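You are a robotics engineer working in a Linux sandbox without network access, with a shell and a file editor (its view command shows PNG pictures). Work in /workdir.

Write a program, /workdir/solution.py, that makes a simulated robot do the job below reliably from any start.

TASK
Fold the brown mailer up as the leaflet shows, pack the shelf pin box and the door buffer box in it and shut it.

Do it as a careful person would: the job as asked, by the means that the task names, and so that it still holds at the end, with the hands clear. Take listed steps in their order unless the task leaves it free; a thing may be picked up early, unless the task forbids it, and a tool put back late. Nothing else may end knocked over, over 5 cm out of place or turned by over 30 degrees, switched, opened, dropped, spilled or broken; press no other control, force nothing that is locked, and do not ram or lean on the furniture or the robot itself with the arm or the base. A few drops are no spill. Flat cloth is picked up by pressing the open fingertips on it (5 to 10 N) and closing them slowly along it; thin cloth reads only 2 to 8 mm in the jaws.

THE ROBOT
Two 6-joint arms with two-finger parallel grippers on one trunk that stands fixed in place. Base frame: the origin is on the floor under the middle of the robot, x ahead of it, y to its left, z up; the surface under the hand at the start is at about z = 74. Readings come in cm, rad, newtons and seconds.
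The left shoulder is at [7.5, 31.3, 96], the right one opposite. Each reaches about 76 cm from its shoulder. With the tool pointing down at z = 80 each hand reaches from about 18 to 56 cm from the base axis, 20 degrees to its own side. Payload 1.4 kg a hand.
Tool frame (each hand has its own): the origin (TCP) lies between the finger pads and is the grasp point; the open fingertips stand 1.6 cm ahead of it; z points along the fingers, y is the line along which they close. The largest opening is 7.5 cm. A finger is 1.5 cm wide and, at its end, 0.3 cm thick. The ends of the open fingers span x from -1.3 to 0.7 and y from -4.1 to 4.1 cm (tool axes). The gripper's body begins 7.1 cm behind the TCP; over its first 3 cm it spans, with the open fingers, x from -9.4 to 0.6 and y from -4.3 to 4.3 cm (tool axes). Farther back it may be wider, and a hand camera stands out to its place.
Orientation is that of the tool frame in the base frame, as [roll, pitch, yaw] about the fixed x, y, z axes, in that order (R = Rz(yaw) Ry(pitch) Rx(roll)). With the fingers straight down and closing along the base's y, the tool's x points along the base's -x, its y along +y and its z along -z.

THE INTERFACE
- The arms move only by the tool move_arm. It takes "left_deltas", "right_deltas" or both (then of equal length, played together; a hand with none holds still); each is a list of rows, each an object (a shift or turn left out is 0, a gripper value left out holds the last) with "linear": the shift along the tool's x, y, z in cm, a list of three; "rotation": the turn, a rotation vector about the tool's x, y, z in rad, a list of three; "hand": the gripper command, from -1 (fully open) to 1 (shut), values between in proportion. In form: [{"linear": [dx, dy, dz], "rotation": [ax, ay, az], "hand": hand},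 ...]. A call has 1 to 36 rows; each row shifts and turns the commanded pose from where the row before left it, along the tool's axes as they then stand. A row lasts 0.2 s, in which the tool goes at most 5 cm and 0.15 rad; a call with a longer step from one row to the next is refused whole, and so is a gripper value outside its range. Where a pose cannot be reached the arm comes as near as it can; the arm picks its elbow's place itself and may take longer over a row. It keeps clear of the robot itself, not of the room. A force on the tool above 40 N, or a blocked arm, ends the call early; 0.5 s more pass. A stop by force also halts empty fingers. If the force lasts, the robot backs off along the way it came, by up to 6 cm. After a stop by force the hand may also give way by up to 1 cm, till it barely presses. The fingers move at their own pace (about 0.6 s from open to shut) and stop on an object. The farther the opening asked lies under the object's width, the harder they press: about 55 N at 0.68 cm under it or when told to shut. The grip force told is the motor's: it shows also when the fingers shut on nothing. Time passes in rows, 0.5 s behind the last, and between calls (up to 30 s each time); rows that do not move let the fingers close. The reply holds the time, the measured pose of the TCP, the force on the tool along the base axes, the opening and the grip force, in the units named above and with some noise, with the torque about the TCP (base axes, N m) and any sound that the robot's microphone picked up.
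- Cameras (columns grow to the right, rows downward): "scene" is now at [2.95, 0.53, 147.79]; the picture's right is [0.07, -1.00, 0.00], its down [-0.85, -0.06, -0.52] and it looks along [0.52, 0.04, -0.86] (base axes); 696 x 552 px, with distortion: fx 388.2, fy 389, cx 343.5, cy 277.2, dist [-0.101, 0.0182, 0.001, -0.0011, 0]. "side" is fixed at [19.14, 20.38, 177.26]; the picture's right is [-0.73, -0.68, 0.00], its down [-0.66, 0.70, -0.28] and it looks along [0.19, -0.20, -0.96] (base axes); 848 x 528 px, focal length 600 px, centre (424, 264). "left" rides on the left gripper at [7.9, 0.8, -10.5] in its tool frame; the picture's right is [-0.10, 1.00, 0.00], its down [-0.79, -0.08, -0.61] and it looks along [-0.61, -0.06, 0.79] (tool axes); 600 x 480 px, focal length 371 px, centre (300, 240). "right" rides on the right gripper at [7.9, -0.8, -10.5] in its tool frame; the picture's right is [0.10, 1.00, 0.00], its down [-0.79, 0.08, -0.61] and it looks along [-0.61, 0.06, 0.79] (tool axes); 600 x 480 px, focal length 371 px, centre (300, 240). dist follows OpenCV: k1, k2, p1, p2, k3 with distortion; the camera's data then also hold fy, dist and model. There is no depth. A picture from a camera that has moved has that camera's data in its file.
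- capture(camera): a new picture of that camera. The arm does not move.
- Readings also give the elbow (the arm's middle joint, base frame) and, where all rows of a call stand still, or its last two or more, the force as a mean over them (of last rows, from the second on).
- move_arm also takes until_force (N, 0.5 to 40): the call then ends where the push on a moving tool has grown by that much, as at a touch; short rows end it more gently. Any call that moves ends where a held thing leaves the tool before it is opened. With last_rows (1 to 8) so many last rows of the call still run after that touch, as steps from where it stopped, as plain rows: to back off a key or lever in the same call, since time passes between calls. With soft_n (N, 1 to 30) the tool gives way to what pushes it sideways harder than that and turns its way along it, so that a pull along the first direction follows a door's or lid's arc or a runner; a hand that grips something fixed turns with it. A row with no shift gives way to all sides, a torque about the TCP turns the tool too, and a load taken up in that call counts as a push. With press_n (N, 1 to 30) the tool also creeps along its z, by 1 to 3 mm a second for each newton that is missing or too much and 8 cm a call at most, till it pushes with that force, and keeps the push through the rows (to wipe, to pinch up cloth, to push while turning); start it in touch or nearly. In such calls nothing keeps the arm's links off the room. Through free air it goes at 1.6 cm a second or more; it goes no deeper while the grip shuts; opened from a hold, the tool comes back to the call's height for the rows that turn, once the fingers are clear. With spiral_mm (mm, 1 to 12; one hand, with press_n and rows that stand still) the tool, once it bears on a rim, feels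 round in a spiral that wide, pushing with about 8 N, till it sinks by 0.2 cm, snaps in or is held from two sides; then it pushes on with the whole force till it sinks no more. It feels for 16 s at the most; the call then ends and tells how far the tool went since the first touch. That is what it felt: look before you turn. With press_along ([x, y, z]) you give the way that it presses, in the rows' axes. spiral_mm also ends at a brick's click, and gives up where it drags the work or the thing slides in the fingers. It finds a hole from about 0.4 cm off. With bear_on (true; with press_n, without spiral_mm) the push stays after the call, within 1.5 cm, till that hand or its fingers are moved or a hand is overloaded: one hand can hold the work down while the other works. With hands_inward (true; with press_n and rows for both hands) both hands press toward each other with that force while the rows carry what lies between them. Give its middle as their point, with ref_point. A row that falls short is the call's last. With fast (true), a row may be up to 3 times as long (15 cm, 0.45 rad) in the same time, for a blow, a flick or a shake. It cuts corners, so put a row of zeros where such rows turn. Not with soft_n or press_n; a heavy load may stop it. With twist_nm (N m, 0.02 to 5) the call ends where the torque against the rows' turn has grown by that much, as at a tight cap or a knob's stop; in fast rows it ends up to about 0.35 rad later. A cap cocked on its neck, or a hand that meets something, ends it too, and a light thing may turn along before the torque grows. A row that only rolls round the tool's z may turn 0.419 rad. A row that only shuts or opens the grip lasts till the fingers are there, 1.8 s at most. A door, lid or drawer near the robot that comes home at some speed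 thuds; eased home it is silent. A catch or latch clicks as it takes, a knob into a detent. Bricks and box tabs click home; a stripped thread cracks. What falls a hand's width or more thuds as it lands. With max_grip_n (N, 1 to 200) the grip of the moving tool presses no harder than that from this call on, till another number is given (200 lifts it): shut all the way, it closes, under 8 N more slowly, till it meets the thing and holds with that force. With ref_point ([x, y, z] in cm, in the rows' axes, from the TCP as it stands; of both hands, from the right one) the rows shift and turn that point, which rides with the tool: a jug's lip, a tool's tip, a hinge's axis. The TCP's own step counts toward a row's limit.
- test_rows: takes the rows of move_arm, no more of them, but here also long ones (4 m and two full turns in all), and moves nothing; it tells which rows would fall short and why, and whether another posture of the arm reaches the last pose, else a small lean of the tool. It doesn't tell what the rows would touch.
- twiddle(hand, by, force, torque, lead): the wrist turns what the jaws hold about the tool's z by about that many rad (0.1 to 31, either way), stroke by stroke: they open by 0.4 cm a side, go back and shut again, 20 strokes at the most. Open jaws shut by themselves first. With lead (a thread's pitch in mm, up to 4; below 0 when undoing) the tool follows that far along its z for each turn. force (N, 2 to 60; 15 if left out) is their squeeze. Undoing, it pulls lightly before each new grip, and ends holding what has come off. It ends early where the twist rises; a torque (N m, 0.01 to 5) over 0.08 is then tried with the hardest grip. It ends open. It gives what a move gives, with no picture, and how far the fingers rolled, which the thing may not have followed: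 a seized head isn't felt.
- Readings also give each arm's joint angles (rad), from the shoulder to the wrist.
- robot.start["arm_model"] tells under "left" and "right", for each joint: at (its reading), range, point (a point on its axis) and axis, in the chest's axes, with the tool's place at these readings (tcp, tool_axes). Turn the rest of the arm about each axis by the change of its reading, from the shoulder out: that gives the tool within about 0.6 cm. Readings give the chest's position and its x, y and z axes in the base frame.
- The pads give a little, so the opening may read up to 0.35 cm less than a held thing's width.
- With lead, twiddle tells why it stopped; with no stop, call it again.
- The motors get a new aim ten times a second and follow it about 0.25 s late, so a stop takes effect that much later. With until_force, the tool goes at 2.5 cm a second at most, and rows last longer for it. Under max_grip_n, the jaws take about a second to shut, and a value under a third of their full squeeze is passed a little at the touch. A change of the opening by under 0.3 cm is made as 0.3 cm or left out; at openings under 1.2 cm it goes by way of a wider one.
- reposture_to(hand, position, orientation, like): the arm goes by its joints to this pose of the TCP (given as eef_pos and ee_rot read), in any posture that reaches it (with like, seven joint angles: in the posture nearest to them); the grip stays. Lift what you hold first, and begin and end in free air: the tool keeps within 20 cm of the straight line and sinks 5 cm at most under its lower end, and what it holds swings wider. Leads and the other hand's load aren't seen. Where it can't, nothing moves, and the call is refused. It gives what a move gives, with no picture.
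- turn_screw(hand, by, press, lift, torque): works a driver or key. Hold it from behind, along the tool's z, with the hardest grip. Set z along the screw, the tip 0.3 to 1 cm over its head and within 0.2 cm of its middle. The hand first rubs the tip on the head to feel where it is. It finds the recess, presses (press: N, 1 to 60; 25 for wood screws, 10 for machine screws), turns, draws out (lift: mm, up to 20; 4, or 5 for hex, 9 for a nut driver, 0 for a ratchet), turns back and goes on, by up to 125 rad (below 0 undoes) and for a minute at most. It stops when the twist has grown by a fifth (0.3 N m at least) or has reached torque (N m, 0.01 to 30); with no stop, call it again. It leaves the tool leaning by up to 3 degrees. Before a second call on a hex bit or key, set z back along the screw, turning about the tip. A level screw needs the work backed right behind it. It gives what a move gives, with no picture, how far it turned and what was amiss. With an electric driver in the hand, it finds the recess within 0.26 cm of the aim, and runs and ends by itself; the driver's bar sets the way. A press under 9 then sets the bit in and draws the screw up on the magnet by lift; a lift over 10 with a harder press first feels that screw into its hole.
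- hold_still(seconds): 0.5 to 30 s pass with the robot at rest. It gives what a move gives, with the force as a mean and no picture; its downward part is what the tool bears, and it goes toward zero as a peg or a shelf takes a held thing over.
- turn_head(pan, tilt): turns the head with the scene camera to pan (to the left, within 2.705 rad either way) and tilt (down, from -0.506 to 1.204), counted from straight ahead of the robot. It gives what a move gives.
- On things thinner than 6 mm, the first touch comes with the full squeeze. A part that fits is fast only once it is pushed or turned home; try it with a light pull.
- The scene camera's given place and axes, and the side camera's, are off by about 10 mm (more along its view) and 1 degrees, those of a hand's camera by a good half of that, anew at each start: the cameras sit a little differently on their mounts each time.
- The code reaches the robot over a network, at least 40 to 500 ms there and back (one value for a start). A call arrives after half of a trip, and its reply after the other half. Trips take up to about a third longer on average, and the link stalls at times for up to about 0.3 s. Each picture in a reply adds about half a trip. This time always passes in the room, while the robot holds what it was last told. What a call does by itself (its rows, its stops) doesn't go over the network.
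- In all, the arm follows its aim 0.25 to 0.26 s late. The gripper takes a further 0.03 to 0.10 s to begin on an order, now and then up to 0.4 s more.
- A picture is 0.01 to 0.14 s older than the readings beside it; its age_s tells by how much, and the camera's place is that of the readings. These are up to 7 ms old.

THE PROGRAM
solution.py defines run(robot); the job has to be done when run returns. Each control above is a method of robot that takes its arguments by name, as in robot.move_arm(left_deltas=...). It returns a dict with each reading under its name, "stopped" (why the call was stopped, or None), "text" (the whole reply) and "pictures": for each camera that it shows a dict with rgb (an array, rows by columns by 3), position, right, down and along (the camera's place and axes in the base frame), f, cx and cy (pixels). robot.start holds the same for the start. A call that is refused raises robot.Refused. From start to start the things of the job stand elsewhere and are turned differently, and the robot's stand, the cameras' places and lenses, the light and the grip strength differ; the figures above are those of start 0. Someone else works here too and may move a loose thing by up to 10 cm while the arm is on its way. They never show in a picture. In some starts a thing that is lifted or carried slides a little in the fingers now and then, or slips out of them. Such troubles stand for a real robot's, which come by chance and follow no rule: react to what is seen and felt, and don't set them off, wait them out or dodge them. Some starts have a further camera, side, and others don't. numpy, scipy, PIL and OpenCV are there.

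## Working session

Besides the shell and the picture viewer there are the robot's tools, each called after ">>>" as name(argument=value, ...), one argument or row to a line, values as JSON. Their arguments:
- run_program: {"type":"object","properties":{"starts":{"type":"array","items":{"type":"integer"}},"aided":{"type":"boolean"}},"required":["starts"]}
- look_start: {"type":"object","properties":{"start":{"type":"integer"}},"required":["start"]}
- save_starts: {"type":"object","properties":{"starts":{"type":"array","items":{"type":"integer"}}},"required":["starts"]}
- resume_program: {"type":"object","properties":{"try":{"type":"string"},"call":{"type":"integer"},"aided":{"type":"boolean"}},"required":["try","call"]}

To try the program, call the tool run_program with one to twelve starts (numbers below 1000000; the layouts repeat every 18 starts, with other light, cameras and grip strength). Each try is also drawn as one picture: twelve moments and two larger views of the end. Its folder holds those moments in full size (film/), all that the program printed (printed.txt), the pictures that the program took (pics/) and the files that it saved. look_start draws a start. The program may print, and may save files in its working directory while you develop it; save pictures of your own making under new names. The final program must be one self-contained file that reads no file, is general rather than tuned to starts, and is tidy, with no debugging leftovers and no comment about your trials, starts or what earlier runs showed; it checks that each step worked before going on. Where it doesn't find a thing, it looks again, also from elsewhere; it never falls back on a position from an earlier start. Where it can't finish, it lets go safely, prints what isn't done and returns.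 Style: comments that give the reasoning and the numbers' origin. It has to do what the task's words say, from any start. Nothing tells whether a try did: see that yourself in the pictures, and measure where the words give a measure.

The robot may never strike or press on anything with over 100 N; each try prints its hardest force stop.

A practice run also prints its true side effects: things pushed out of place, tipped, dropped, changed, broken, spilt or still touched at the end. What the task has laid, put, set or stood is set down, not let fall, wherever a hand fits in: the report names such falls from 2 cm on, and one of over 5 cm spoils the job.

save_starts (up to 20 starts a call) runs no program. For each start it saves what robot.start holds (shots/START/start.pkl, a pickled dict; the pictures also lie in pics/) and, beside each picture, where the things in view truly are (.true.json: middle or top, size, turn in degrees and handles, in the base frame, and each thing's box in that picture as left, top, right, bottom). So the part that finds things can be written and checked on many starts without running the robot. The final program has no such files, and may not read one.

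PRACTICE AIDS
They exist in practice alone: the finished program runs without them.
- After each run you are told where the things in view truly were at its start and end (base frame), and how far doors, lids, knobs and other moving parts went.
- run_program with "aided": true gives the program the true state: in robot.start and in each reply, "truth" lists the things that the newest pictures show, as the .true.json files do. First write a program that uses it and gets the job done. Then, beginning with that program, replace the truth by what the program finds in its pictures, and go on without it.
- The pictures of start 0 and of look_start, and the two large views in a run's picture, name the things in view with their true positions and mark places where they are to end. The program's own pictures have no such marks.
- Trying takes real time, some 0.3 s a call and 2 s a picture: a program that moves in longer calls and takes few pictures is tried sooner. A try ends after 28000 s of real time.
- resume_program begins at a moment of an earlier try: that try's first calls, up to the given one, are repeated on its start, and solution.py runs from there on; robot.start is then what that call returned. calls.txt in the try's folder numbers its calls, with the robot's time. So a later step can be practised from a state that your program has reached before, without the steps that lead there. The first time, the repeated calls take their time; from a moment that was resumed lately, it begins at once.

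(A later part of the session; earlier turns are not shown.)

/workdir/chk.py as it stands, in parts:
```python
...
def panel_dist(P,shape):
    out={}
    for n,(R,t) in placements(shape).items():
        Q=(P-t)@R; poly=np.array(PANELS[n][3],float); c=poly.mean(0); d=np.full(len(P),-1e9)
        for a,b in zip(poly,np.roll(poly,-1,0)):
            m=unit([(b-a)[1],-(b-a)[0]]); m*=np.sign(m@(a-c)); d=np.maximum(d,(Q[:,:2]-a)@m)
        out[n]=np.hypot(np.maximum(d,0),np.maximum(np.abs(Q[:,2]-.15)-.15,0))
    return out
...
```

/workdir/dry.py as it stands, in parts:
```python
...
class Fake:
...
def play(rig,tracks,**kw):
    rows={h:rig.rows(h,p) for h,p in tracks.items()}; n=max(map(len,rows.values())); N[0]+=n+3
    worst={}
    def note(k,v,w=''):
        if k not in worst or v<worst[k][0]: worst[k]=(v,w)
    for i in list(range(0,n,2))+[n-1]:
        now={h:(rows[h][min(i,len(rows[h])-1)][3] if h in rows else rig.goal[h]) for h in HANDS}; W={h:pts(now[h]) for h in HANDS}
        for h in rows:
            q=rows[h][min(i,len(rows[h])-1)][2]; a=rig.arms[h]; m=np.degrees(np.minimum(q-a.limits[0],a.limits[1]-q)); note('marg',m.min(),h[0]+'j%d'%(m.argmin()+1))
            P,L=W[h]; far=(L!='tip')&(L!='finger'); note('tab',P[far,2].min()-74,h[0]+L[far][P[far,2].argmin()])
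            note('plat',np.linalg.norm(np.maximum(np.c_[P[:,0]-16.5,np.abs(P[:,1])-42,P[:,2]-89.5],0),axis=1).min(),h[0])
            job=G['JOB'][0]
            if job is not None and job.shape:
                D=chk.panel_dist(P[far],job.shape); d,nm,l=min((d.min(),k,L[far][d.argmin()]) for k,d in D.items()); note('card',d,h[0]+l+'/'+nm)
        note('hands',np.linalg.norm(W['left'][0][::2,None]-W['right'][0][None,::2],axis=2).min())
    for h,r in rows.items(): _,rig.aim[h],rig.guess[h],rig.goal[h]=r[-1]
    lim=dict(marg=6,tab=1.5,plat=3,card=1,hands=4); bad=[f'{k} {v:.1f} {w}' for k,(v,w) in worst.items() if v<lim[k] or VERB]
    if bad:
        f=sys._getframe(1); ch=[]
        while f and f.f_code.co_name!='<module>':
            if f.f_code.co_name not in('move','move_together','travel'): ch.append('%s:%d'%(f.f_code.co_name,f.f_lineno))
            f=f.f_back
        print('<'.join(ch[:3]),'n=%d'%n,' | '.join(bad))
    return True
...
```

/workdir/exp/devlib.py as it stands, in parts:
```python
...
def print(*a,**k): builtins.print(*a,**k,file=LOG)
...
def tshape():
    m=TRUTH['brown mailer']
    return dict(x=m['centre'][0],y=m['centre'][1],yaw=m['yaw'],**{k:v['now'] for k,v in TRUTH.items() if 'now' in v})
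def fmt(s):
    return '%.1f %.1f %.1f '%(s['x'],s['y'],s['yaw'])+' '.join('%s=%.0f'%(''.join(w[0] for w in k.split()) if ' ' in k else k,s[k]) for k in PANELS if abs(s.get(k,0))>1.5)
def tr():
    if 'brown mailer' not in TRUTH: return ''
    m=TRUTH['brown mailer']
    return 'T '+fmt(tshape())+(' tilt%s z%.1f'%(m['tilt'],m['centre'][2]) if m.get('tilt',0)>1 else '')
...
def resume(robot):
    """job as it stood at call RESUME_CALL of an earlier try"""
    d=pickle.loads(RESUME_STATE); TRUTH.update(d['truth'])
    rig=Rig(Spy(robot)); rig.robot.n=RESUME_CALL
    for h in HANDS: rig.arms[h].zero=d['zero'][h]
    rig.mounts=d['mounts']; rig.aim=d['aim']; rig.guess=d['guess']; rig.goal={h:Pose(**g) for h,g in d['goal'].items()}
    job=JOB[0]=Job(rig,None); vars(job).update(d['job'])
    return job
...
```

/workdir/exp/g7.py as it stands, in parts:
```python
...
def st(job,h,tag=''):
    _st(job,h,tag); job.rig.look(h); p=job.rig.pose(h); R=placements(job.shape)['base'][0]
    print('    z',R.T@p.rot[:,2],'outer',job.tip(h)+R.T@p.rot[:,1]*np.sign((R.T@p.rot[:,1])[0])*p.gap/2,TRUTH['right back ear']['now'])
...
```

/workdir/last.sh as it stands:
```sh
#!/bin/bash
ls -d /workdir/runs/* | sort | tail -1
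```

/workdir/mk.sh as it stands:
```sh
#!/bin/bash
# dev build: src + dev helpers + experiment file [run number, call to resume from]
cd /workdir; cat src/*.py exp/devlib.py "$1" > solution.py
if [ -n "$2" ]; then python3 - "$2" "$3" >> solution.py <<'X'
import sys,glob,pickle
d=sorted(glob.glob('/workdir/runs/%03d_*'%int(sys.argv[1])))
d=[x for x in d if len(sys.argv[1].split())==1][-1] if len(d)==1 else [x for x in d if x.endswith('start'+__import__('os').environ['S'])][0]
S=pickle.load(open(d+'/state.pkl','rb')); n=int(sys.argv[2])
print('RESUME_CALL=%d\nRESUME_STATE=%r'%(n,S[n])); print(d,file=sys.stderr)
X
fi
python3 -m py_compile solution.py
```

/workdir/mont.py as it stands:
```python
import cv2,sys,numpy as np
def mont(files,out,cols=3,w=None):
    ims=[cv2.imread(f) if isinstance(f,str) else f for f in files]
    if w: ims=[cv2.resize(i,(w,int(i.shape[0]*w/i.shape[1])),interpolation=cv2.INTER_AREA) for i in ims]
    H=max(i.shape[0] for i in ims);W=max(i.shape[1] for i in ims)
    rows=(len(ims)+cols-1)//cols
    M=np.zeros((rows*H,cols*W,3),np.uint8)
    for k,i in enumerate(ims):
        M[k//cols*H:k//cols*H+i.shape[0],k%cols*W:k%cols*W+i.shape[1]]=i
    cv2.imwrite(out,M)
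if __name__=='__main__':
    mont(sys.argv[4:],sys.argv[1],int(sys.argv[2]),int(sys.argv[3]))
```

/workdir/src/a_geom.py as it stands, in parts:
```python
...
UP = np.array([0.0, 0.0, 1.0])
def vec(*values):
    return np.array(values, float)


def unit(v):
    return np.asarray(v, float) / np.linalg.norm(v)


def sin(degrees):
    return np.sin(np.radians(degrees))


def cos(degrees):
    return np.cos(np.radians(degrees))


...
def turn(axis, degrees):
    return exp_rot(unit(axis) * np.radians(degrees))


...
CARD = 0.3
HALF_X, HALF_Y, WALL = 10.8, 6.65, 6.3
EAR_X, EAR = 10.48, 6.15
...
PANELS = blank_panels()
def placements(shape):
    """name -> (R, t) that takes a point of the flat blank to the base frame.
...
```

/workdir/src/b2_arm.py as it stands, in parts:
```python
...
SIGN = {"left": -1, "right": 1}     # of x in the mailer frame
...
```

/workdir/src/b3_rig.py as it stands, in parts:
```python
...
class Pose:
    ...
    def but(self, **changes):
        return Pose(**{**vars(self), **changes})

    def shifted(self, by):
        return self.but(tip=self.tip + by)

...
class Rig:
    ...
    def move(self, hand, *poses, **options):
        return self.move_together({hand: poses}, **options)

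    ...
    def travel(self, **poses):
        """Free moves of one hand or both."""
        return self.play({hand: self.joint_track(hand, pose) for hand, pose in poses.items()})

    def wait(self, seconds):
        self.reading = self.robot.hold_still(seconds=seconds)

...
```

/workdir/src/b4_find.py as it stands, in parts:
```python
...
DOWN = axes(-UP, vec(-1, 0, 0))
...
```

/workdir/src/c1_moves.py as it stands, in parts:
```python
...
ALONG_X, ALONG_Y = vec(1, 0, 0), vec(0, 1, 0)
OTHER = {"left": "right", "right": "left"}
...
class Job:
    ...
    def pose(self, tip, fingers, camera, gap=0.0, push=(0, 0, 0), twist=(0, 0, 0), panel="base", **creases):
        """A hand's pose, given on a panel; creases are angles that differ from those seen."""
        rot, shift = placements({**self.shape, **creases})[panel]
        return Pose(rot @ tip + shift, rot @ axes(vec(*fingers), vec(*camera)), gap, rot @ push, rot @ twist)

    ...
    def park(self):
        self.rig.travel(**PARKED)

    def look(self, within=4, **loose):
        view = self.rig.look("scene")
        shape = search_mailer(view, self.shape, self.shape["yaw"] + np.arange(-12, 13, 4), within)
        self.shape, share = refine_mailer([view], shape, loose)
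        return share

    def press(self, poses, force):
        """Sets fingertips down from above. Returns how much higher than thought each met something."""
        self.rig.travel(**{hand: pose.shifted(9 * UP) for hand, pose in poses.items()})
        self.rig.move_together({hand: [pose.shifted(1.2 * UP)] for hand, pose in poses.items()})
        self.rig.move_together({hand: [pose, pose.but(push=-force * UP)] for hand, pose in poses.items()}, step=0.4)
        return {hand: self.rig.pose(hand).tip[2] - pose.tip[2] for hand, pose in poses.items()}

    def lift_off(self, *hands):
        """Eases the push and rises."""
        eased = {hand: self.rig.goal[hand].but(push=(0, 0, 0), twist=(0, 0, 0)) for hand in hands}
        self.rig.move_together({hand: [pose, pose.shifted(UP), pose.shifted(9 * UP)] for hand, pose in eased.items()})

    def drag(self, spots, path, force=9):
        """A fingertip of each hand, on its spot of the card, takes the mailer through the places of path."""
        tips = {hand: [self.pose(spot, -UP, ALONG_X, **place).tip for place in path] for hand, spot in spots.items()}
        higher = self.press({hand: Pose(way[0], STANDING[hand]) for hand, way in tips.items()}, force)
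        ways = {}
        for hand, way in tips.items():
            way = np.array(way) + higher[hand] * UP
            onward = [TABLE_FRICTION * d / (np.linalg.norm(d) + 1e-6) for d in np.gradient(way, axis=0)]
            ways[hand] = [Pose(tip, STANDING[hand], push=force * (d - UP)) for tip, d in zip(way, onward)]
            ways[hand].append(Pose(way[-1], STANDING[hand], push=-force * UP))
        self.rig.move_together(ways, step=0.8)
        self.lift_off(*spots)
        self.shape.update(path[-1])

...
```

View /workdir/start0/pics/000_scene.png

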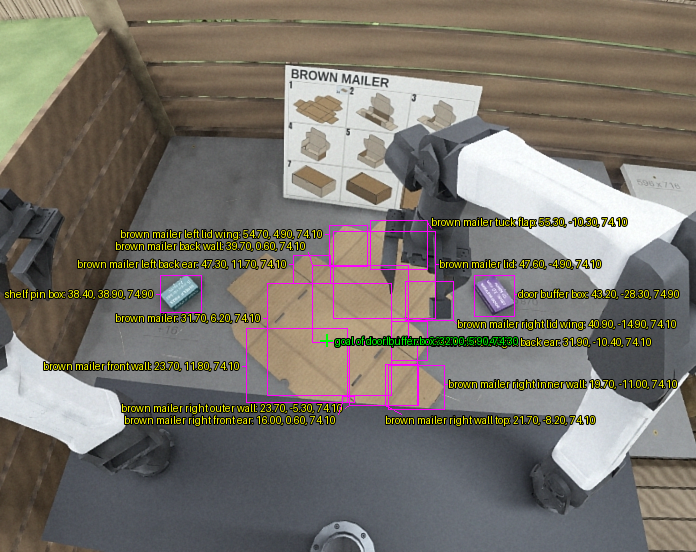

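```bash
cd /workdir; ls runs/030_start4 runs/030_start4/film runs/030_start4/pics; cat runs/030_start4/log.txt; cat runs/025_start4/log.txt
```

```text
runs/030_start4:
calls.txt
film
film.png
log.txt
pics
printed.txt
solution.py
state.pkl

runs/030_start4/film:
00_134s.png
01_143s.png
02_143s.png
03_152s.png
04_152s.png
05_152s.png
06_161s.png
07_161s.png
08_171s.png
09_179s.png
10_179s.png
11_180s.png

runs/030_start4/pics:
087_scene.json
087_scene.png
102_scene.json
102_scene.png
#59 free r [17.   8.7 12.5] e [-0.4 -0.  -0. ] F [ 1  7 -1] g4.97 T 38.4 -0.1 -97.0 back=81 lid=-40 rbe=-35 rw=22 lbe=-35
0.847571189279732 37.5 0.3 -96.4 back=83 lid=-49 rbe=-34 rw=14 lbe=-34 T 38.4 -0.1 -97.0 back=81 lid=-40 rbe=-35 rw=22 lbe=-35
#62  r [ 47.8 -10.3  26.2] e [ 0.  -0.1  0.2] F [1 2 2] g7.48 T 38.4 -0.1 -97.0 back=81 lid=-40 rbe=-35 rw=22 lbe=-35
#65 down 0.34 r [  5.9 -10.1   0.2] e [-0.1 -0.3  0. ] F [ 2 -1  9] g7.46 T 38.4 -0.1 -97.0 back=81 lid=-40 rbe=-35 rw=22 lbe=-35
#67 shut r [ 6.2 -9.8  0.1] e [ 0.2 -0.3 -0.1] F [-3  0 22] g6.89 T 38.3 -0.1 -97.0 back=82 lid=-40 rbe=-35 rw=22 lbe=-35
#68 lean 0 r [ 6.  -9.8  0.4] e [-0.  -0.3  0. ] F [-2  1 16] g6.87 T 38.3 -0.1 -97.0 front=3 back=82 lid=-40 rbe=-35 rw=22 lbe=-35
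#69 lean 5 r [ 6.1 -9.7  0.5] e [ 0.1 -0.2 -0.1] F [ 1 -3 15] g6.86 T 38.3 -0.1 -97.0 front=8 back=82 lid=-40 rbe=-35 rw=22 lbe=-35
#70 lean 12 r [  6.  -10.1   0.9] e [ 0.  -0.6 -0.2] F [-4  1 12] g5.80 T 38.3 -0.1 -97.0 back=82 lid=-40 rbe=-35 rw=22 lbe=-35
#71 lean 25 r [ 5.5 -8.4  0.7] e [-0.5  0.8 -1.3] F [ 3 -4  3] g1.40 T 38.3 -0.2 -98.0 back=81 lid=-41 rbe=-33 rw=22 lbe=-35
#75 False r [ 5.9 -9.4 10.9] e [-0.1 -0.3 -0. ] F [ 0  0 -2] g7.48 T 39.2 -0.4 -97.0 back=80 lid=-42 rbe=-30 rw=22 lbe=-30
#43 (15, 5, 45, -5, 40, 20)[-1.  3.]-3 r [11.8 19.   6.3] e [-0.1 -0.1 -0.3] F [ 0  7 -5] g0.25 T 30.3 -1.2 -91.0 back=16 lid=3 rw=45
#44 (45, 6, 40, -15, 42, 20)[-2.  3.]-5 r [12.1 14.2 11.4] e [-0.  -0.  -0.3] F [ 0  7 -3] g0.25 T 30.3 -1.3 -92.0 back=44 lid=5 rw=41
#45 (85, 6, 30, -22, 42, 20)[-3.  0.]-6 r [12.6  5.5 13.8] e [ 0.1  0.1 -0.2] F [3 4 0] g0.25 T 30.3 -1.3 -92.0 back=82 lid=7 rw=32
#46 (50, 3, 35, -25, 5, 0)[-1.  1.]-6 r [12.4 13.4 11.8] e [ 0.1 -0.3 -0.3] F [ 0 -6 -2] g0.25 T 30.3 -1.2 -91.0 back=51 rw=36
#47 (48, -10, 35, -25, 0, -35)[-4.  4.]-78 r [12.4 15.3 10.6] e [ 0.1 -0.3 -0.4] F [-1 -5 -5] g0.22 T 30.3 -1.2 -91.0 back=49 lid=-13 rw=38
#48 (52, -28, 35, -25, 5, -40)[-7.  3.]-92 r [12.6 16.4  9.3] e [ 0.3 -0.3 -0.6] F [-1 -5 -6] g0.22 T 30.2 -1.3 -92.0 back=48 lid=-27 rw=39
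#49 (75, -38, 25, -28, 30, -40)[-12.  -1.]-104 r [13.  12.5 11.3] e [ 0.4 -1.  -0.6] F [ 3 11 -1] g0.22 T 30.0 -1.3 -93.0 back=80 lid=-49 rw=30
#50 (100, -48, 15, -33, 42, -40)[-12.  -7.]-92 r [13.3  8.2 12.1] e [ 0.6 -1.3 -0.7] F [ 3 10  1] g0.22 T 29.9 -1.3 -93.0 back=105 lid=-58 rw=19
#51 (135, -70, 10, -42, 45, -40)[ -7. -12.]-56 r [13.5  3.8 11. ] e [ 0.7 -1.  -0.7] F [4 6 6] g0.21 T 29.9 -1.3 -93.0 back=135 lid=-74 rw=12
#52 (168, -98, 10, -50, 60, -40)[ -2. -16.]-21 r [13.6  1.8  9.3] e [ 0.7 -0.7  0.6] F [14  3 27] g0.22 T 29.9 -1.3 -93.0 back=152 lid=-84 rbe=-40 rw=11 lbe=-40
#53 (140, -80, 10, -42, 25, -25)[-4. -7.]-26 r [13.8  3.8 10.3] e [ 1.  -1.3 -0.7] F [-2 -3  4] g0.21 T 29.9 -1.3 -93.0 back=140 lid=-81 rbe=-35 rw=11 lbe=-35
#54 (95, -48, 15, -33, 0, 0)[0. 0.]0 r [13.7  9.9 12. ] e [ 0.9 -0.7 -0.6] F [2 0 1] g0.21 T 29.9 -1.3 -93.0 back=87 lid=-40 rbe=-35 rw=16 lbe=-35
#56 free r [16.7 11.9 15.5] e [-0.2  0.2  0.2] F [-2 -6  0] g4.00 T 29.9 -1.3 -93.0 back=82 lid=-40 rbe=-35 rw=19 lbe=-35
#58  r [16.7 11.9 15.5] e [-0.2  0.2  0.3] F [-1 -3  0] g4.00 T 29.9 -1.3 -93.0 back=82 lid=-40 rbe=-35 rw=19 lbe=-35
```

View /workdir/runs/030_start4/film.png

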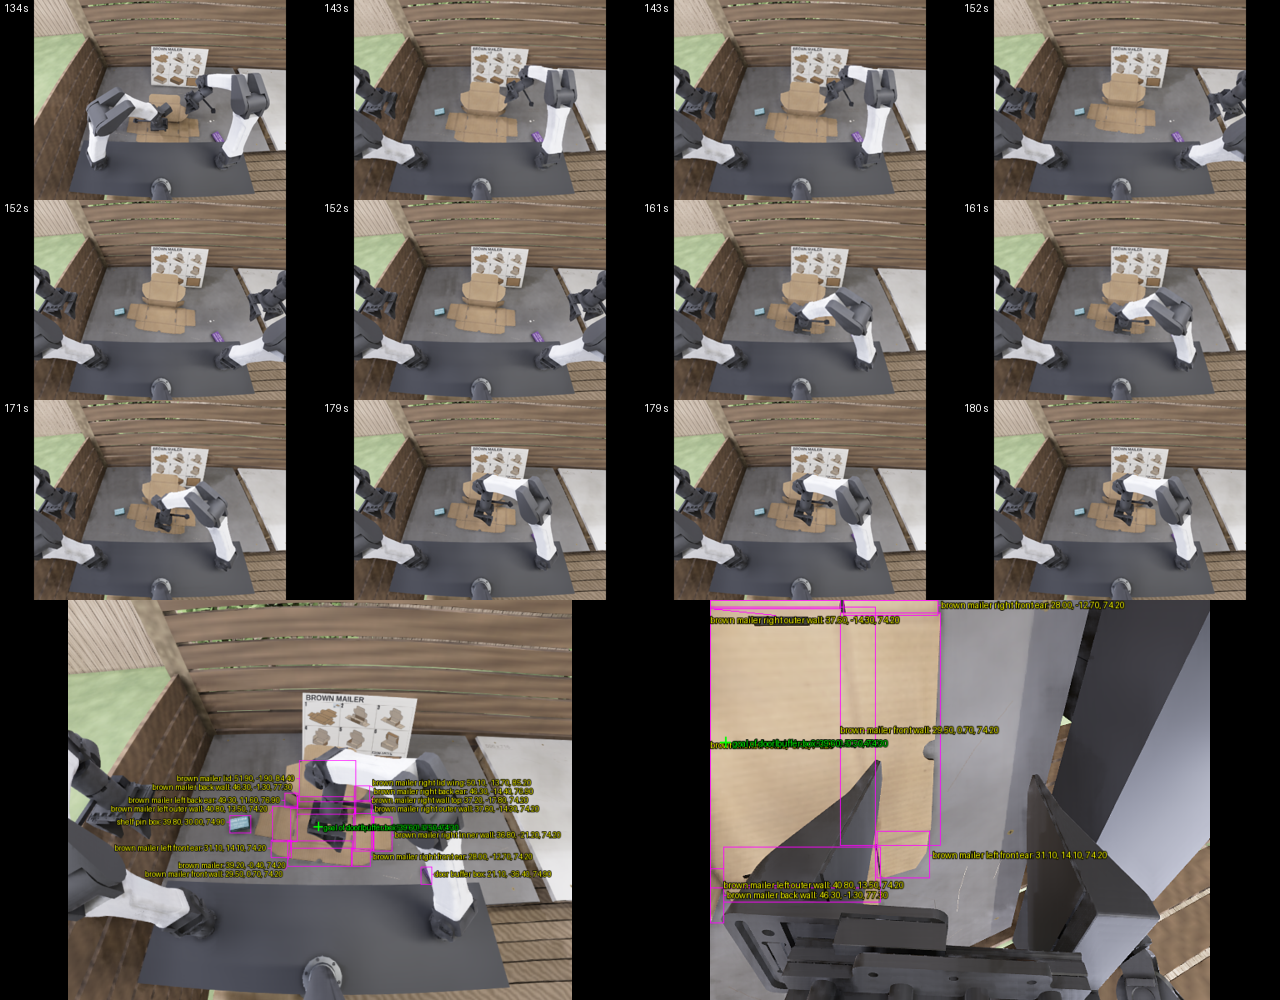

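```bash
cd /workdir
cat > exp/h1.py <<'X'
def leaning(hand, lean, forward=0):
    return unit(vec(-SIGN[hand]*sin(lean), sin(forward), -cos(lean)))
def run(robot):
    job=resume(robot); rig=job.rig
    print(fmt(job.shape)); q=job.look(back=5,lid=8); print(q,fmt(job.shape),tr())
    job.press({'left':job.pose((-6,-8.8,CARD),leaning('left',20),-ALONG_X)},24); st(job,'left','hold')
    R,c=placements(job.shape)['base']; c=c+R@vec(0,-HALF_Y,0); g=rig.goal['right'].but(push=(0,0,0),twist=(0,0,0))
    def lifted(a,M):
        T=turn(R[:,0],a); r=T@(g.tip-c); r2=r-R[:,0]*(r@R[:,0])
        return g.but(tip=c+r,rot=T@g.rot,push=M*np.cross(R[:,0],r2)/(r2@r2))
    for a in (10,25,42): rig.move('right',lifted(a-8,42),lifted(a,42),step=1); st(job,'right','lift %d'%a)
    rig.move('right',lifted(25,20),lifted(10,0),lifted(0,0),step=1.5); st(job,'right','down')
    p=rig.goal['right'].but(gap=4); rig.move('right',p,p,p.shifted(-p.rot[:,2]*5))
    job.lift_off('left'); job.park()
    q=job.look(back=5,lid=8,front=20,**{'right wing':15}); print(q,fmt(job.shape)); st(job,'right')
X
./mk.sh exp/h1.py 29 57; python3 dry.py v
```

```text
press:648<run:779 n=14 marg 8.1 lj4 | tab 16.2 lcam | plat 7.1 l | card 15.9 lcam/left inner | hands 20.9 
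press:649<run:779 n=4 marg 48.1 lj3 | tab 8.4 lcam | plat 6.7 l | card 8.2 lcam/left inner | hands 19.4 
press:650<run:779 n=10 marg 47.5 lj3 | tab 7.2 lcam | plat 6.7 l | card 7.0 lcam/left inner | hands 19.4 
run:784 n=5 marg 8.3 rj4 | tab 13.4 rcam | plat 22.3 r | card 13.4 rcam/right inner | hands 18.0 
run:784 n=8 marg 24.2 rj4 | tab 15.5 rcam | plat 17.9 r | card 15.5 rcam/right inner | hands 16.6 
run:784 n=8 marg 35.3 rj5 | tab 18.0 rcam | plat 12.4 r | card 18.0 rcam/right inner | hands 16.0 
run:785 n=13 marg 4.4 rj4 | tab 12.9 rcam | plat 13.5 r | card 13.0 rcam/right inner | hands 15.9 /workdir/runs/029_start4
Traceback (most recent call last):
  File "/workdir/dry.py", line 44, in <module>
    G['run'](Fake()); print('dry ok, about %d s'%(N[0]*.2))
    ~~~~~~~~^^^^^^^^
  File "solution.py", line 786, in run
    p=rig.goal['right'].but(gap=4); rig.move('right',p,p,p.shifted(-p.rot[:,2]*5))
                                    ~~~~~~~~^^^^^^^^^^^^^^^^^^^^^^^^^^^^^^^^^^^^^^
  File "solution.py", line 429, in move
    return self.move_together({hand: poses}, **options)
           ~~~~~~~~~~~~~~~~~~^^^^^^^^^^^^^^^^^^^^^^^^^^
  File "solution.py", line 439, in move_together
    return self.play(tracks, **options)
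           ~~~~~~~~~^^^^^^^^^^^^^^^^^^^
  File "/workdir/dry.py", line 18, in play
    rows={h:rig.rows(h,p) for h,p in tracks.items()}; n=max(map(len,rows.values())); N[0]+=n+3
            ~~~~~~~~^^^^^
  File "solution.py", line 394, in rows
    raise Trouble(f"the {hand} hand can't reach {np.round(pose.tip, 1)}")
Trouble: the right hand can't reach [ 47.7 -16.   88.4]
```

```bash
cd /workdir; sed -i "s/p.shifted(-p.rot\[:,2\]\*5))/p.shifted(R@vec(4,-2.5,2)))/" exp/h1.py; ./mk.sh exp/h1.py 29 57; python3 dry.py
```

```text
run:785 n=13 marg 4.4 rj4
run:786 n=5 marg 0.0 rj4
park:638<run:787 n=14 marg 0.3 rj4
dry ok, about 24 s/workdir/runs/029_start4
```

>>> resume_program(
  try="029_start4",
  call=57,
  aided=true,
)

```text
start 4: the program ran to its end; ended at 174 s after 12 calls; force stops 0; side effects: none; picture: runs/035_start4/film.png
truly, at the start (base frame, cm): brown mailer middle [30.3, -1.3, 74.1], turned -91.0 degrees; shelf pin box middle [39.8, 30.0, 74.9], turned -76.0 degrees; brown mailer inside top [30.7, -1.3, 74.3], turned -91.0 degrees; door buffer box middle [21.1, -36.4, 74.9], turned 23.0 degrees; brown mailer left outer wall middle [30.6, 12.7, 74.1], turned to 0.0 degrees (shut 90.0, open 0.0); brown mailer right outer wall middle [29.9, -15.3, 74.1], turned to 0.0 degrees (shut 90.0, open 0.0); brown mailer left wall top middle [30.7, 16.2, 74.1], turned to 0.0 degrees (shut 90.0, open 0.0); brown mailer right wall top middle [29.8, -18.8, 74.1], turned to 0.0 degrees (shut 90.0, open 0.0); brown mailer left inner wall middle [30.8, 19.6, 74.1], turned to 0.0 degrees (shut 90.0, open 0.0); brown mailer right back ear middle [39.6, -15.0, 74.1], turned to 0.0 degrees (shut 90.0, open 0.0); brown mailer left back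 ear middle [40.3, 12.0, 74.1], turned to 0.0 degrees (shut 90.0, open 0.0); brown mailer right inner wall middle [29.7, -22.2, 74.1], turned to 0.0 degrees (shut 90.0, open 0.0); brown mailer left front ear middle [20.9, 12.4, 74.1], turned to -0.0 degrees (shut 90.0, open 0.0); brown mailer right front ear middle [20.3, -14.5, 74.1], turned to -0.0 degrees (shut 90.0, open 0.0); brown mailer back wall middle [40.1, -1.5, 74.1], turned to -0.0 degrees (shut 90.0, open 0.0); brown mailer front wall middle [20.5, -1.0, 74.1], turned to 0.0 degrees (shut 90.0, open 0.0)
truly, at the end (base frame, cm): brown mailer middle [38.5, -0.2, 74.4], turned -97.0 degrees; shelf pin box middle [39.8, 30.0, 74.9], turned -76.0 degrees; brown mailer inside top [38.9, -0.3, 74.6], turned -97.0 degrees; door buffer box middle [21.1, -36.4, 74.9], turned 23.0 degrees; brown mailer right inner wall middle [36.1, -21.0, 74.5], turned to -0.0 degrees (shut 90.0, open 0.0); brown mailer left inner wall middle [40.9, 20.5, 74.5], turned to -0.0 degrees (shut 90.0, open 0.0); brown mailer right wall top middle [36.5, -17.6, 74.5], turned to -0.0 degrees (shut 90.0, open 0.0); brown mailer left front ear middle [30.5, 14.3, 74.7], turned to 1.3 degrees (shut 90.0, open 0.0); brown mailer left wall top middle [40.5, 17.1, 74.5], turned to -0.0 degrees (shut 90.0, open 0.0); brown mailer right front ear middle [27.4, -12.5, 74.7], turned to 0.0 degrees (shut 90.0, open 0.0); brown mailer right outer wall middle [36.9, -14.1, 74.4], turned to 0.6 degrees (shut 90.0, open 0.0)
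truly, parts that move: brown mailer left outer wall turns from 90 (shut) to 0 (open) degrees: 0 at the start, 0 to 7 on the way, 0.6 at the end; brown mailer right outer wall turns from 90 (shut) to 0 (open) degrees: 0 at the start, 0 to 1.4 on the way, 0.6 at the end; brown mailer left wall top turns from 90 (shut) to 0 (open) degrees: 0 at the start, 0 to 0 on the way, -0 at the end; brown mailer right wall top turns from 90 (shut) to 0 (open) degrees: 0 at the start, 0 to 0 on the way, -0 at the end; brown mailer left inner wall turns from 90 (shut) to 0 (open) degrees: 0 at the start, 0 to 0 on the way, -0 at the end; brown mailer right back ear turns from 90 (shut) to 0 (open) degrees: 0 at the start, -35.2 to 0 on the way, -35.1 at the end; brown mailer left back ear turns from 90 (shut) to 0 (open) degrees: 0 at the start, -35.2 to 0 on the way, -35.2 at the end; brown mailer right inner wall turns from 90 (shut) to 0 (open) degrees: 0 at the start, 0 to 0 on the way, -0 at the end
```

```bash
cd /workdir; cat $(./last.sh)/log.txt
```

```text
36.8 -0.9 -91.1 
0.44364937388193204 37.6 0.4 -95.9  T 38.6 -0.1 -96.0 back=84 lid=-39 rbe=-35 rw=13 lbe=-35 tilt3 z74.7
#61 hold l [-6.  -8.9  0.4] e [-0.  -0.1  0.1] F [ 0 -1 26] g0.00 T 38.5 -0.1 -96.0 front=4 back=83 lid=-39 rbe=-35 rw=13 lbe=-35 tilt4 z74.6
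#62 lift 10 r [13.3  8.4 15.5] e [ 0.1 -0.  -0.3] F [ 1  7 -2] g0.21 T 38.4 -0.1 -96.0 front=13 back=85 lid=-40 rbe=-35 rw=12 lbe=-35 lo=2 tilt13 z75.7
#63 lift 25 r [13.3  4.  19.1] e [ 0.1  0.2 -0.2] F [ 0  7 -1] g0.21 T 37.8 0.0 -96.0 front=28 back=84 lid=-40 rbe=-35 rw=12 lbe=-35 lo=4 tilt28 z77.3
   TEXT 64 ['the left forearm leant on something, up to 4 N']
#64 lift 42 r [13.7 -1.5 21.2] e [ 0.5  0.7 -0.3] F [ 0  8 -2] g0.21 T 36.4 -0.4 -100.0 front=38 back=80 lid=-28 rbe=-35 rw=10 lbe=-35 lo=7 tilt38 z78.4
#65 down r [13.4 10.9 13.1] e [ 0.2 -0.   0.1] F [ 1 -8  0] g0.21 T 38.5 -0.2 -97.0 front=5 back=80 lid=-38 rbe=-35 rw=13 lbe=-35 tilt5 z74.8
0.4671280276816609 37.6 -0.0 -96.3 front=2
#69  r [ 47.2 -10.5  26.1] e [-0.2 -0.   0.1] F [1 3 2] g7.50 T 38.5 -0.2 -97.0 front=12 back=72 lid=-43 rbe=-35 rw=20 lbe=-35 tilt2 z74.4
```

```bash
cd /workdir; d=$(./last.sh); cat $d/calls.txt | tail -14 | cut -c1-200; cat $d/printed.txt | head; ls $d/film $d/pics; python3 mont.py v/m.png 3 520 $d/film/0[3-8]*
```

```text
56 143.0 s move_arm
57 145.5 s move_arm
58 145.9 s capture
59 149.8 s move_arm
60 151.4 s move_arm
61 154.3 s move_arm
62 156.2 s move_arm
63 158.6 s move_arm
64 161.1 s move_arm
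65 164.5 s move_arm
66 166.6 s move_arm
67 169.6 s move_arm
68 173.4 s move_arm
69 173.7 s capture
/workdir/runs/035_start4/film:
00_134s.png
01_143s.png
02_143s.png
03_146s.png
04_154s.png
05_154s.png
06_164s.png
07_164s.png
08_173s.png
09_174s.png
10_174s.png
11_174s.png

/workdir/runs/035_start4/pics:
083_scene.json
083_scene.png
097_scene.json
097_scene.png
```

View /workdir/v/m.png

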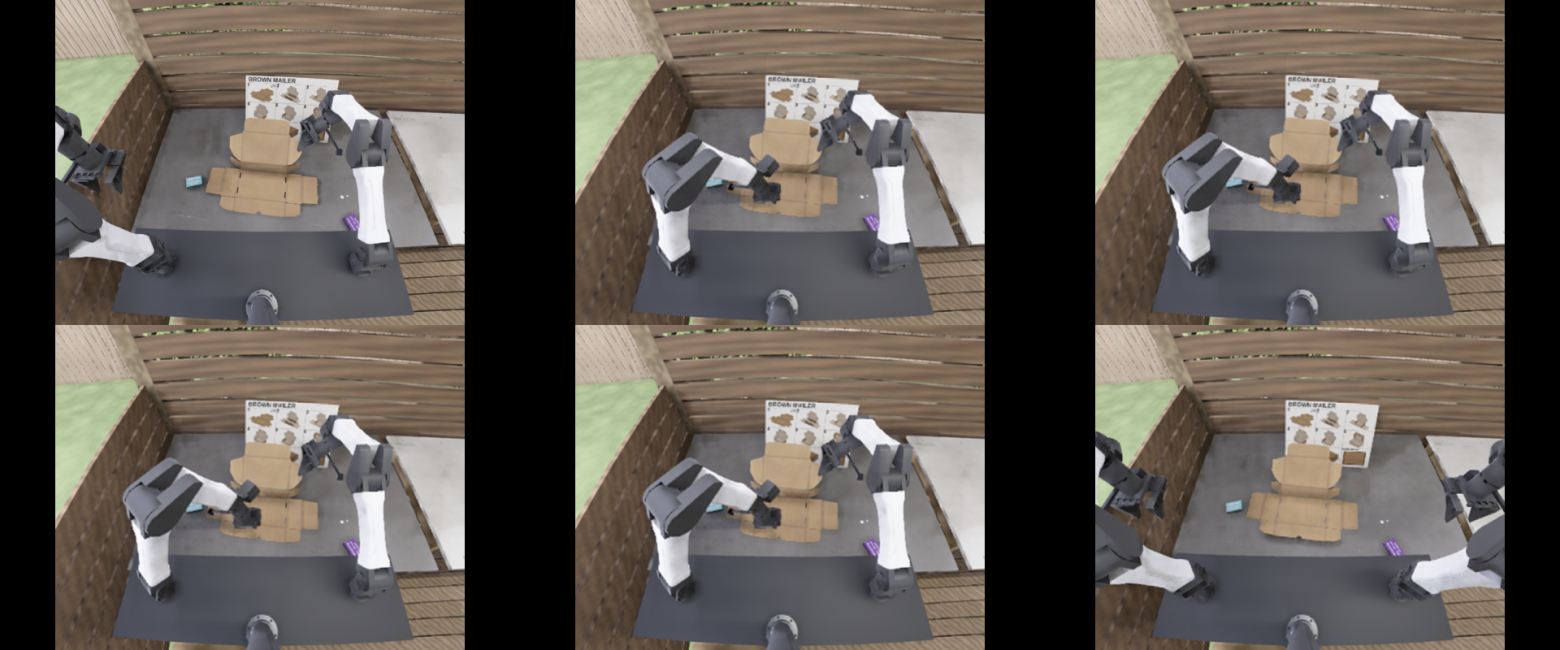

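```bash
cd /workdir; cat > exp/h2.py <<'X'
def leaning(hand, lean, forward=0):
    return unit(vec(-SIGN[hand]*sin(lean), sin(forward), -cos(lean)))
def run(robot):
    job=resume(robot); rig=job.rig; h='right'
    job.shape.update(back=72,lid=-43,front=12)
    job.press({'left':job.pose((-4,2.2,CARD),leaning('left',25),-ALONG_X)},24); st(job,'left','hold')
    def at(a,M=42,off=0):
        d=vec(0,-cos(a),sin(a)); n=vec(0,sin(a),cos(a)); c=vec(5,-HALF_Y,.15)
        if a<=90:
            e=c+WALL*d; tip=e-vec(0,.65+off,min(1.5,e[2]-.2)); push=M/WALL*n-d*M/42*np.interp(a,[20,60],[7,0])
        else:
            tip=c+(WALL-1.5)*d-n*.15-vec(0,.5*sin(a),0); push=M/(WALL-1.5)*n
        return job.pose(tip,leaning(h,12,np.interp(a,[20,60],[10,0])),ALONG_X,0,push)
    rig.travel(right=at(12,0,1.5).shifted(9*UP)); rig.move(h,at(12,0,1.5)); st(job,h,'down')
    rig.move(h,at(12,0),at(12),step=.5); st(job,h,'in')
    for a in (25,45,70,90,110,130): rig.move(h,at(a-8),at(a),step=.5); st(job,h,'a%d'%a)
    def back():
        rig.move(h,at(110,20),at(90,10),at(70,0),at(55,0,.5)); st(job,h,'rest')
    def fore(): rig.move(h,at(70,0),at(90,10),at(110,25),at(130),step=1); st(job,h,'130')
    back(); fore(); rig.wait(30); st(job,h,'held'); back()
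    rig.wait(30); st(job,h,'later')
    for k in range(2): fore(); back()
    fore()
    for a,M in ((145,60),(155,90),(163,120),(166,140)):
        rig.move(h,at(a,M),step=.5); st(job,h,'a%d'%a)
    rig.move(h,at(150,50),at(130,30)); back()
    rig.move(h,at(55,0,1).shifted(8*UP)); job.lift_off('left'); job.park()
    q=job.look(back=5,lid=8); rig.wait(1); st(job,'right')
X
./mk.sh exp/h2.py 35 68; python3 dry.py
```

```text
run:787 n=17 plat 1.1 r
run:787 n=4 plat 0.0 r
run:788 n=6 plat 0.0 r
run:789 n=3 plat 0.4 r
run:789 n=5 plat 1.3 r
run:789 n=6 hands 2.9 
run:789 n=5 hands 2.5 
run:789 n=5 hands 2.2 
run:789 n=5 hands 1.5 
back:791<run:793 n=5 hands 1.9 
fore:792<run:793 n=10 hands 1.5 
back:791<run:793 n=5 hands 1.9 
fore:792<run:795 n=10 hands 1.5 
back:791<run:795 n=5 hands 1.9 
fore:792<run:795 n=10 hands 1.5 
back:791<run:795 n=5 hands 1.9 
fore:792<run:796 n=10 hands 1.5 
run:798 n=3 hands 0.5 
run:798 n=2 hands 0.1 
run:798 n=2 hands 0.2 
run:798 n=2 hands 0.4 
run:799 n=7 hands 0.3 
back:791<run:799 n=4 hands 2.2 
park:638<run:800 n=15 marg 4.3 lj4
dry ok, about 56 s/workdir/runs/035_start4
```

```bash
cd /workdir; sed -i 's/STANDING\[hand\]/DOWN/g; /^STANDING/d' src/c1_moves.py; python3 - <<'X'
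s=open('exp/h2.py').read()
s=s.replace("    job.press({'left':job.pose((-4,2.2,CARD),leaning('left',25)","""    S=job.shape; job.drag({'left':(-8,-3,CARD),'right':(8,-3,CARD)},[dict(x=S['x']+t*(41-S['x']),y=S['y']*(1-t),yaw=S['yaw']+t*(-90-S['yaw'])) for t in np.linspace(0,1,6)]); job.park()
    print(job.look(back=5,lid=8),fmt(job.shape)); st(job,h,'dragged')
    job.press({'left':job.pose((-4,2.2,CARD),leaning('left',33)""").replace("leaning(h,12,np.interp(a,[20,60],[10,0]))","leaning(h,np.interp(a,[20,110],[10,33]),np.interp(a,[20,60],[5,0]))")
open('exp/h2.py','w').write(s)
X
./mk.sh exp/h2.py 35 68; python3 dry.py
```

```text
park:637<run:778 n=15 marg 4.3 lj4
run:799 n=3 hands 3.6 
run:799 n=2 hands 3.4 
run:799 n=2 hands 3.0 
run:799 n=2 hands 2.8 
run:800 n=7 hands 3.0 
park:637<run:801 n=15 marg 4.3 lj4
dry ok, about 73 s/workdir/runs/035_start4
```

>>> resume_program(
  try="035_start4",
  call=68,
  aided=true,
)

```text
start 4: the program ran to its end; ended at 322 s after 40 calls; force stops 0; side effects: none; picture: runs/036_start4/film.png
truly, at the start (base frame, cm): brown mailer middle [30.3, -1.3, 74.1], turned -91.0 degrees; shelf pin box middle [39.8, 30.0, 74.9], turned -76.0 degrees; brown mailer inside top [30.7, -1.3, 74.3], turned -91.0 degrees; door buffer box middle [21.1, -36.4, 74.9], turned 23.0 degrees; brown mailer left outer wall middle [30.6, 12.7, 74.1], turned to 0.0 degrees (shut 90.0, open 0.0); brown mailer right outer wall middle [29.9, -15.3, 74.1], turned to 0.0 degrees (shut 90.0, open 0.0); brown mailer left wall top middle [30.7, 16.2, 74.1], turned to 0.0 degrees (shut 90.0, open 0.0); brown mailer right wall top middle [29.8, -18.8, 74.1], turned to 0.0 degrees (shut 90.0, open 0.0); brown mailer left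 inner wall middle [30.8, 19.6, 74.1], turned to 0.0 degrees (shut 90.0, open 0.0); brown mailer right back ear middle [39.6, -15.0, 74.1], turned to 0.0 degrees (shut 90.0, open 0.0); brown mailer left back ear middle [40.3, 12.0, 74.1], turned to 0.0 degrees (shut 90.0, open 0.0); brown mailer right inner wall middle [29.7, -22.2, 74.1], turned to 0.0 degrees (shut 90.0, open 0.0); brown mailer left front ear middle [20.9, 12.4, 74.1], turned to -0.0 degrees (shut 90.0, open 0.0); brown mailer right front ear middle [20.3, -14.5, 74.1], turned to -0.0 degrees (shut 90.0, open 0.0); brown mailer back wall middle [40.1, -1.5, 74.1], turned to -0.0 degrees (shut 90.0, open 0.0); brown mailer front wall middle [20.5, -1.0, 74.1], turned to 0.0 degrees (shut 90.0, open 0.0)
truly, at the end (base frame, cm): brown mailer middle [41.9, -0.9, 74.2], turned -92.0 degrees; shelf pin box middle [39.8, 30.0, 74.9], turned -76.0 degrees; brown mailer inside top [42.3, -0.9, 74.3], turned -92.0 degrees; door buffer box middle [21.1, -36.4, 74.9], turned 23.0 degrees; brown mailer right inner wall middle [41.2, -21.8, 74.2], turned to -0.0 degrees (shut 90.0, open 0.0); brown mailer left inner wall middle [42.5, 20.1, 74.2], turned to -0.0 degrees (shut 90.0, open 0.0); brown mailer right front ear middle [33.0, -13.3, 77.3], turned to -41.3 degrees (shut 90.0, open 0.0); brown mailer left front ear middle [33.8, 12.1, 77.3], turned to -41.3 degrees (shut 90.0, open 0.0); brown mailer right wall top middle [41.3, -18.3, 74.2], turned to -0.0 degrees (shut 90.0, open 0.0); brown mailer left wall top middle [42.4, 16.6, 74.2], turned to -0.0 degrees (shut 90.0, open 0.0)
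truly, parts that move: brown mailer left outer wall turns from 90 (shut) to 0 (open) degrees: 0 at the start, 0 to 7 on the way, 0 at the end; brown mailer right outer wall turns from 90 (shut) to 0 (open) degrees: 0 at the start, 0 to 1.4 on the way, 0 at the end; brown mailer left wall top turns from 90 (shut) to 0 (open) degrees: 0 at the start, 0 to 0 on the way, -0 at the end; brown mailer right wall top turns from 90 (shut) to 0 (open) degrees: 0 at the start, 0 to 0 on the way, -0 at the end; brown mailer left inner wall turns from 90 (shut) to 0 (open) degrees: 0 at the start, 0 to 0 on the way, -0 at the end; brown mailer right back ear turns from 90 (shut) to 0 (open) degrees: 0 at the start, -35.2 to 0 on the way, -27.5 at the end; brown mailer left back ear turns from 90 (shut) to 0 (open) degrees: 0 at the start, -35.2 to 0 on the way, -27.5 at the end; brown mailer right inner wall turns from 90 (shut) to 0 (open) degrees: 0 at the start, 0 to 0 on the way, -0 at the end
```

```bash
cd /workdir; cat $(./last.sh)/log.txt
```

```text
0.6844827586206896 40.3 -0.3 -92.5 front=12 back=76 lid=-45
#75 dragged r [ 46.6 -16.2  25.9] e [ 0.2  0.2 -0.1] F [1 1 1] g7.48 T 41.5 -0.8 -93.0 front=12 back=80 lid=-43 rbe=-28 rw=20 lbe=-28
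#78 hold l [-3.9  1.9  0.4] e [ 0.1 -0.3  0.1] F [-1 -1 27] g0.00 T 41.5 -0.8 -93.0 front=12 back=80 lid=-43 rbe=-28 rw=20 lbe=-28
#80 down r [  4.8 -14.9   0.5] e [-0.2  0.   0.3] F [1 0 2] g0.00 T 41.5 -0.8 -93.0 front=12 back=80 lid=-43 rbe=-28 rw=20 lbe=-28
#81 in r [  4.9 -13.    0.6] e [-0.1  0.4  0.4] F [ 1 -7  0] g0.00 T 41.6 -0.8 -93.0 front=13 back=80 lid=-43 rbe=-28 rw=20 lbe=-28
#82 a25 r [  5.2 -12.5   1.5] e [0.2 0.5 0.2] F [-3 -6 -3] g0.00 T 41.8 -0.8 -92.0 front=22 back=80 lid=-43 rbe=-28 rw=20 lbe=-28
#83 a45 r [  5.  -11.6   3.3] e [0.  0.2 0.2] F [-3 -2 -4] g0.00 T 41.8 -0.8 -92.0 front=40 back=80 lid=-43 rbe=-28 rw=20 lbe=-28
#84 a70 r [  5.  -10.    4.7] e [ 0.  -0.6  0.1] F [-3 -4  2] g0.00 T 41.8 -0.8 -92.0 front=59 back=80 lid=-43 rbe=-28 rw=20 lbe=-28
#85 a90 r [ 5.1 -9.   5.2] e [ 0.1 -1.7  0.3] F [  1 -11  13] g0.00 T 41.8 -0.8 -92.0 front=71 back=80 lid=-43 rbe=-28 rw=20 lbe=-28
#86 a110 r [ 4.9 -4.4  5.1] e [-0.1  1.2  0.3] F [-1 -1  2] g0.00 T 41.8 -0.8 -92.0 front=116 back=80 lid=-43 rbe=-28 rw=20 lbe=-28
#87 a130 r [ 4.9 -2.9  4.2] e [-0.1  1.1  0.2] F [ 0 -6  4] g0.00 T 41.8 -0.8 -92.0 front=134 back=80 lid=-43 rbe=-28 rw=20 lbe=-28
#88 rest r [  4.9 -11.5   4. ] e [-0.1 -0.1  0.2] F [ 3 -2  0] g0.00 T 41.8 -0.8 -92.0 front=68 back=80 lid=-43 rbe=-28 rw=20 lbe=-28
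#89 130 r [ 5.1 -3.4  3.9] e [ 0.1  0.7 -0. ] F [-2 -1  2] g0.00 T 41.8 -0.8 -92.0 front=132 back=80 lid=-43 rbe=-28 rw=20 lbe=-28
#90 held r [ 5.1 -3.2  4. ] e [0.1 0.8 0. ] F [-1 -1  2] g0.00 T 41.8 -0.8 -92.0 front=133 back=80 lid=-43 rbe=-28 rw=20 lbe=-28
#91 rest r [  4.9 -11.6   3.8] e [-0.1 -0.2 -0. ] F [-2  3 -1] g0.00 T 41.8 -0.8 -92.0 front=78 back=80 lid=-43 rbe=-28 rw=20 lbe=-28
#92 later r [  4.9 -11.7   3.8] e [-0.1 -0.2 -0. ] F [-1  2 -2] g0.00 T 41.8 -0.8 -92.0 front=78 back=80 lid=-43 rbe=-28 rw=20 lbe=-28
#93 130 r [ 5.2 -3.   4.1] e [0.2 1.  0.2] F [ 0 -4  2] g0.00 T 41.8 -0.8 -92.0 front=134 back=80 lid=-43 rbe=-28 rw=20 lbe=-28
#94 rest r [  4.8 -11.6   4. ] e [-0.2 -0.1  0.2] F [-1  2  1] g0.00 T 41.8 -0.8 -92.0 front=79 back=80 lid=-43 rbe=-28 rw=20 lbe=-28
#95 130 r [ 5.1 -3.1  3.9] e [0.1 0.9 0. ] F [ 0 -6  3] g0.00 T 41.9 -0.9 -92.0 front=134 back=80 lid=-43 rbe=-28 rw=20 lbe=-28
#96 rest r [  4.9 -11.5   3.8] e [-0.1 -0.1 -0.1] F [-2  3 -1] g0.00 T 41.9 -0.9 -92.0 front=79 back=80 lid=-43 rbe=-28 rw=20 lbe=-28
#97 130 r [ 5.3 -3.2  3.8] e [ 0.3  0.9 -0.1] F [ 0 -6  2] g0.00 T 41.9 -0.9 -92.0 front=134 back=80 lid=-43 rbe=-28 rw=20 lbe=-28
#98 a145 r [ 5.1 -2.8  3.3] e [0.1 0.3 0.3] F [ 2 -7 12] g0.00 T 41.9 -0.9 -92.0 front=142 back=80 lid=-43 rfe=-15 rbe=-28 rw=20 lfe=-15 lbe=-28
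#99 a155 r [ 5.1 -2.4  2.8] e [0.1 0.1 0.5] F [ 3 -7 23] g0.00 T 41.9 -0.9 -92.0 front=150 back=80 lid=-43 rfe=-36 rbe=-28 rw=20 lfe=-36 lbe=-28
#100 a163 r [ 4.9 -2.1  1.9] e [-0.1  0.2  0.2] F [ 2 -8 27] g0.00 T 41.9 -0.9 -92.0 front=162 back=80 lid=-43 rfe=-79 rbe=-28 rw=20 lfe=-79 lbe=-28
#101 a166 r [ 5.  -2.2  1.6] e [-0.  -0.   0.1] F [ 1 -7 32] g0.00 T 41.9 -0.9 -92.0 front=162 back=80 lid=-43 rfe=-79 rbe=-28 rw=20 lfe=-79 lbe=-28
#103 rest r [  4.7 -11.3   4.1] e [-0.3  0.1  0.3] F [-2  2 -1] g0.00 T 41.9 -0.9 -92.0 front=93 back=80 lid=-43 rfe=-41 rbe=-28 rw=20 lfe=-41 lbe=-28
#108  r [ 45.9 -17.6  26.1] e [-0.1 -0.   0.1] F [ 0 -1 -2] g7.50 T 41.9 -0.9 -92.0 front=93 back=80 lid=-43 rfe=-41 rbe=-28 rw=20 lfe=-41 lbe=-28
```

```bash
cd /workdir
python3 - <<'X'
s=open('dry.py').read()
s=s.replace("        note('hands'","""                F=L=='finger'; D=chk.panel_dist(P[F],job.shape); d,nm=min((d.min(),k) for k,d in D.items() if 'ear' not in k); note('fing',d,h[0]+'/'+nm)
        note('hands'""").replace("card=1,","card=1,fing=.5,")
open('dry.py','w').write(s)
X
cat > exp/h3.py <<'X'
def leaning(hand, lean, forward=0):
    return unit(vec(-SIGN[hand]*sin(lean), sin(forward)*cos(lean), -cos(lean)*cos(forward)))
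def fold_ear(job,h,wall):
    rig=job.rig; s=SIGN[h]; t=1 if wall=='back' else -1; name=f'{h} {wall} ear'
    hinge=vec(s*EAR_X,t*(HALF_Y-5*cos(job.shape[wall])),3.6); r=4.2
    def at(a,M=11):
        d=vec(s*cos(a),-t*sin(a),0); n=vec(-s*sin(a),-t*cos(a),0)
        return job.pose(hinge+r*d-.75*n,leaning(h,43),s*ALONG_X,0,M/r*n)
    a0=min(job.shape.get(name,0),0)
    start=job.pose(hinge+vec(s*4,t*(EAR*sin(-a0)+2),.3),leaning(h,47,10*t+5),s*ALONG_X)
    out=placements(job.shape)['base'][0]@ALONG_X*s
    rig.travel(**{h:start.shifted(5*out+8*UP)}); rig.move(h,start.shifted(5*out),start); st(job,h,'start')
    for A in ((0,),(20,40,60),(75,90,105),(120,135,148)):
        rig.move(h,*[at(a) for a in A],step=.6); st(job,h,str(A))
    rig.wait(10); st(job,h,'held')
    rig.move(h,*[at(a,0) for a in (130,110,90,70)],step=1)
    rig.move(h,rig.goal[h].shifted(2*out),rig.goal[h].shifted(3*out+6*UP)); st(job,h,'off')
    job.shape[name]=80
def run(robot):
    job=resume(robot); rig=job.rig
    job.shape.update({k:v for k,v in tshape().items() if k in PANELS}); print(job.look(back=5,lid=8),fmt(job.shape))
    for h in ('right','left'):
        o=OTHER[h]
        job.press({o:job.pose((SIGN[o]*3,-1.5,CARD),leaning(o,20),-ALONG_Y)},22); st(job,o,'hold')
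        for wall in ('back','front'): fold_ear(job,h,wall)
        job.lift_off(o); job.park()
        print(job.look(back=5,lid=8),fmt(job.shape)); st(job,h)
X
./mk.sh exp/h3.py 36 107; python3 dry.py
```

```text
Traceback (most recent call last):
  File "<stdin>", line 5, in <module>
KeyError: 107
Traceback (most recent call last):
  File "/workdir/dry.py", line 45, in <module>
    G['run'](Fake()); print('dry ok, about %d s'%(N[0]*.2))
    ~~~~~~~~^^^^^^^^
  File "solution.py", line 792, in run
    job=resume(robot); rig=job.rig
  File "solution.py", line 762, in resume
    d=pickle.loads(RESUME_STATE); TRUTH.update(d['truth'])
                   ^^^^^^^^^^^^
NameError: name 'RESUME_STATE' is not defined
```

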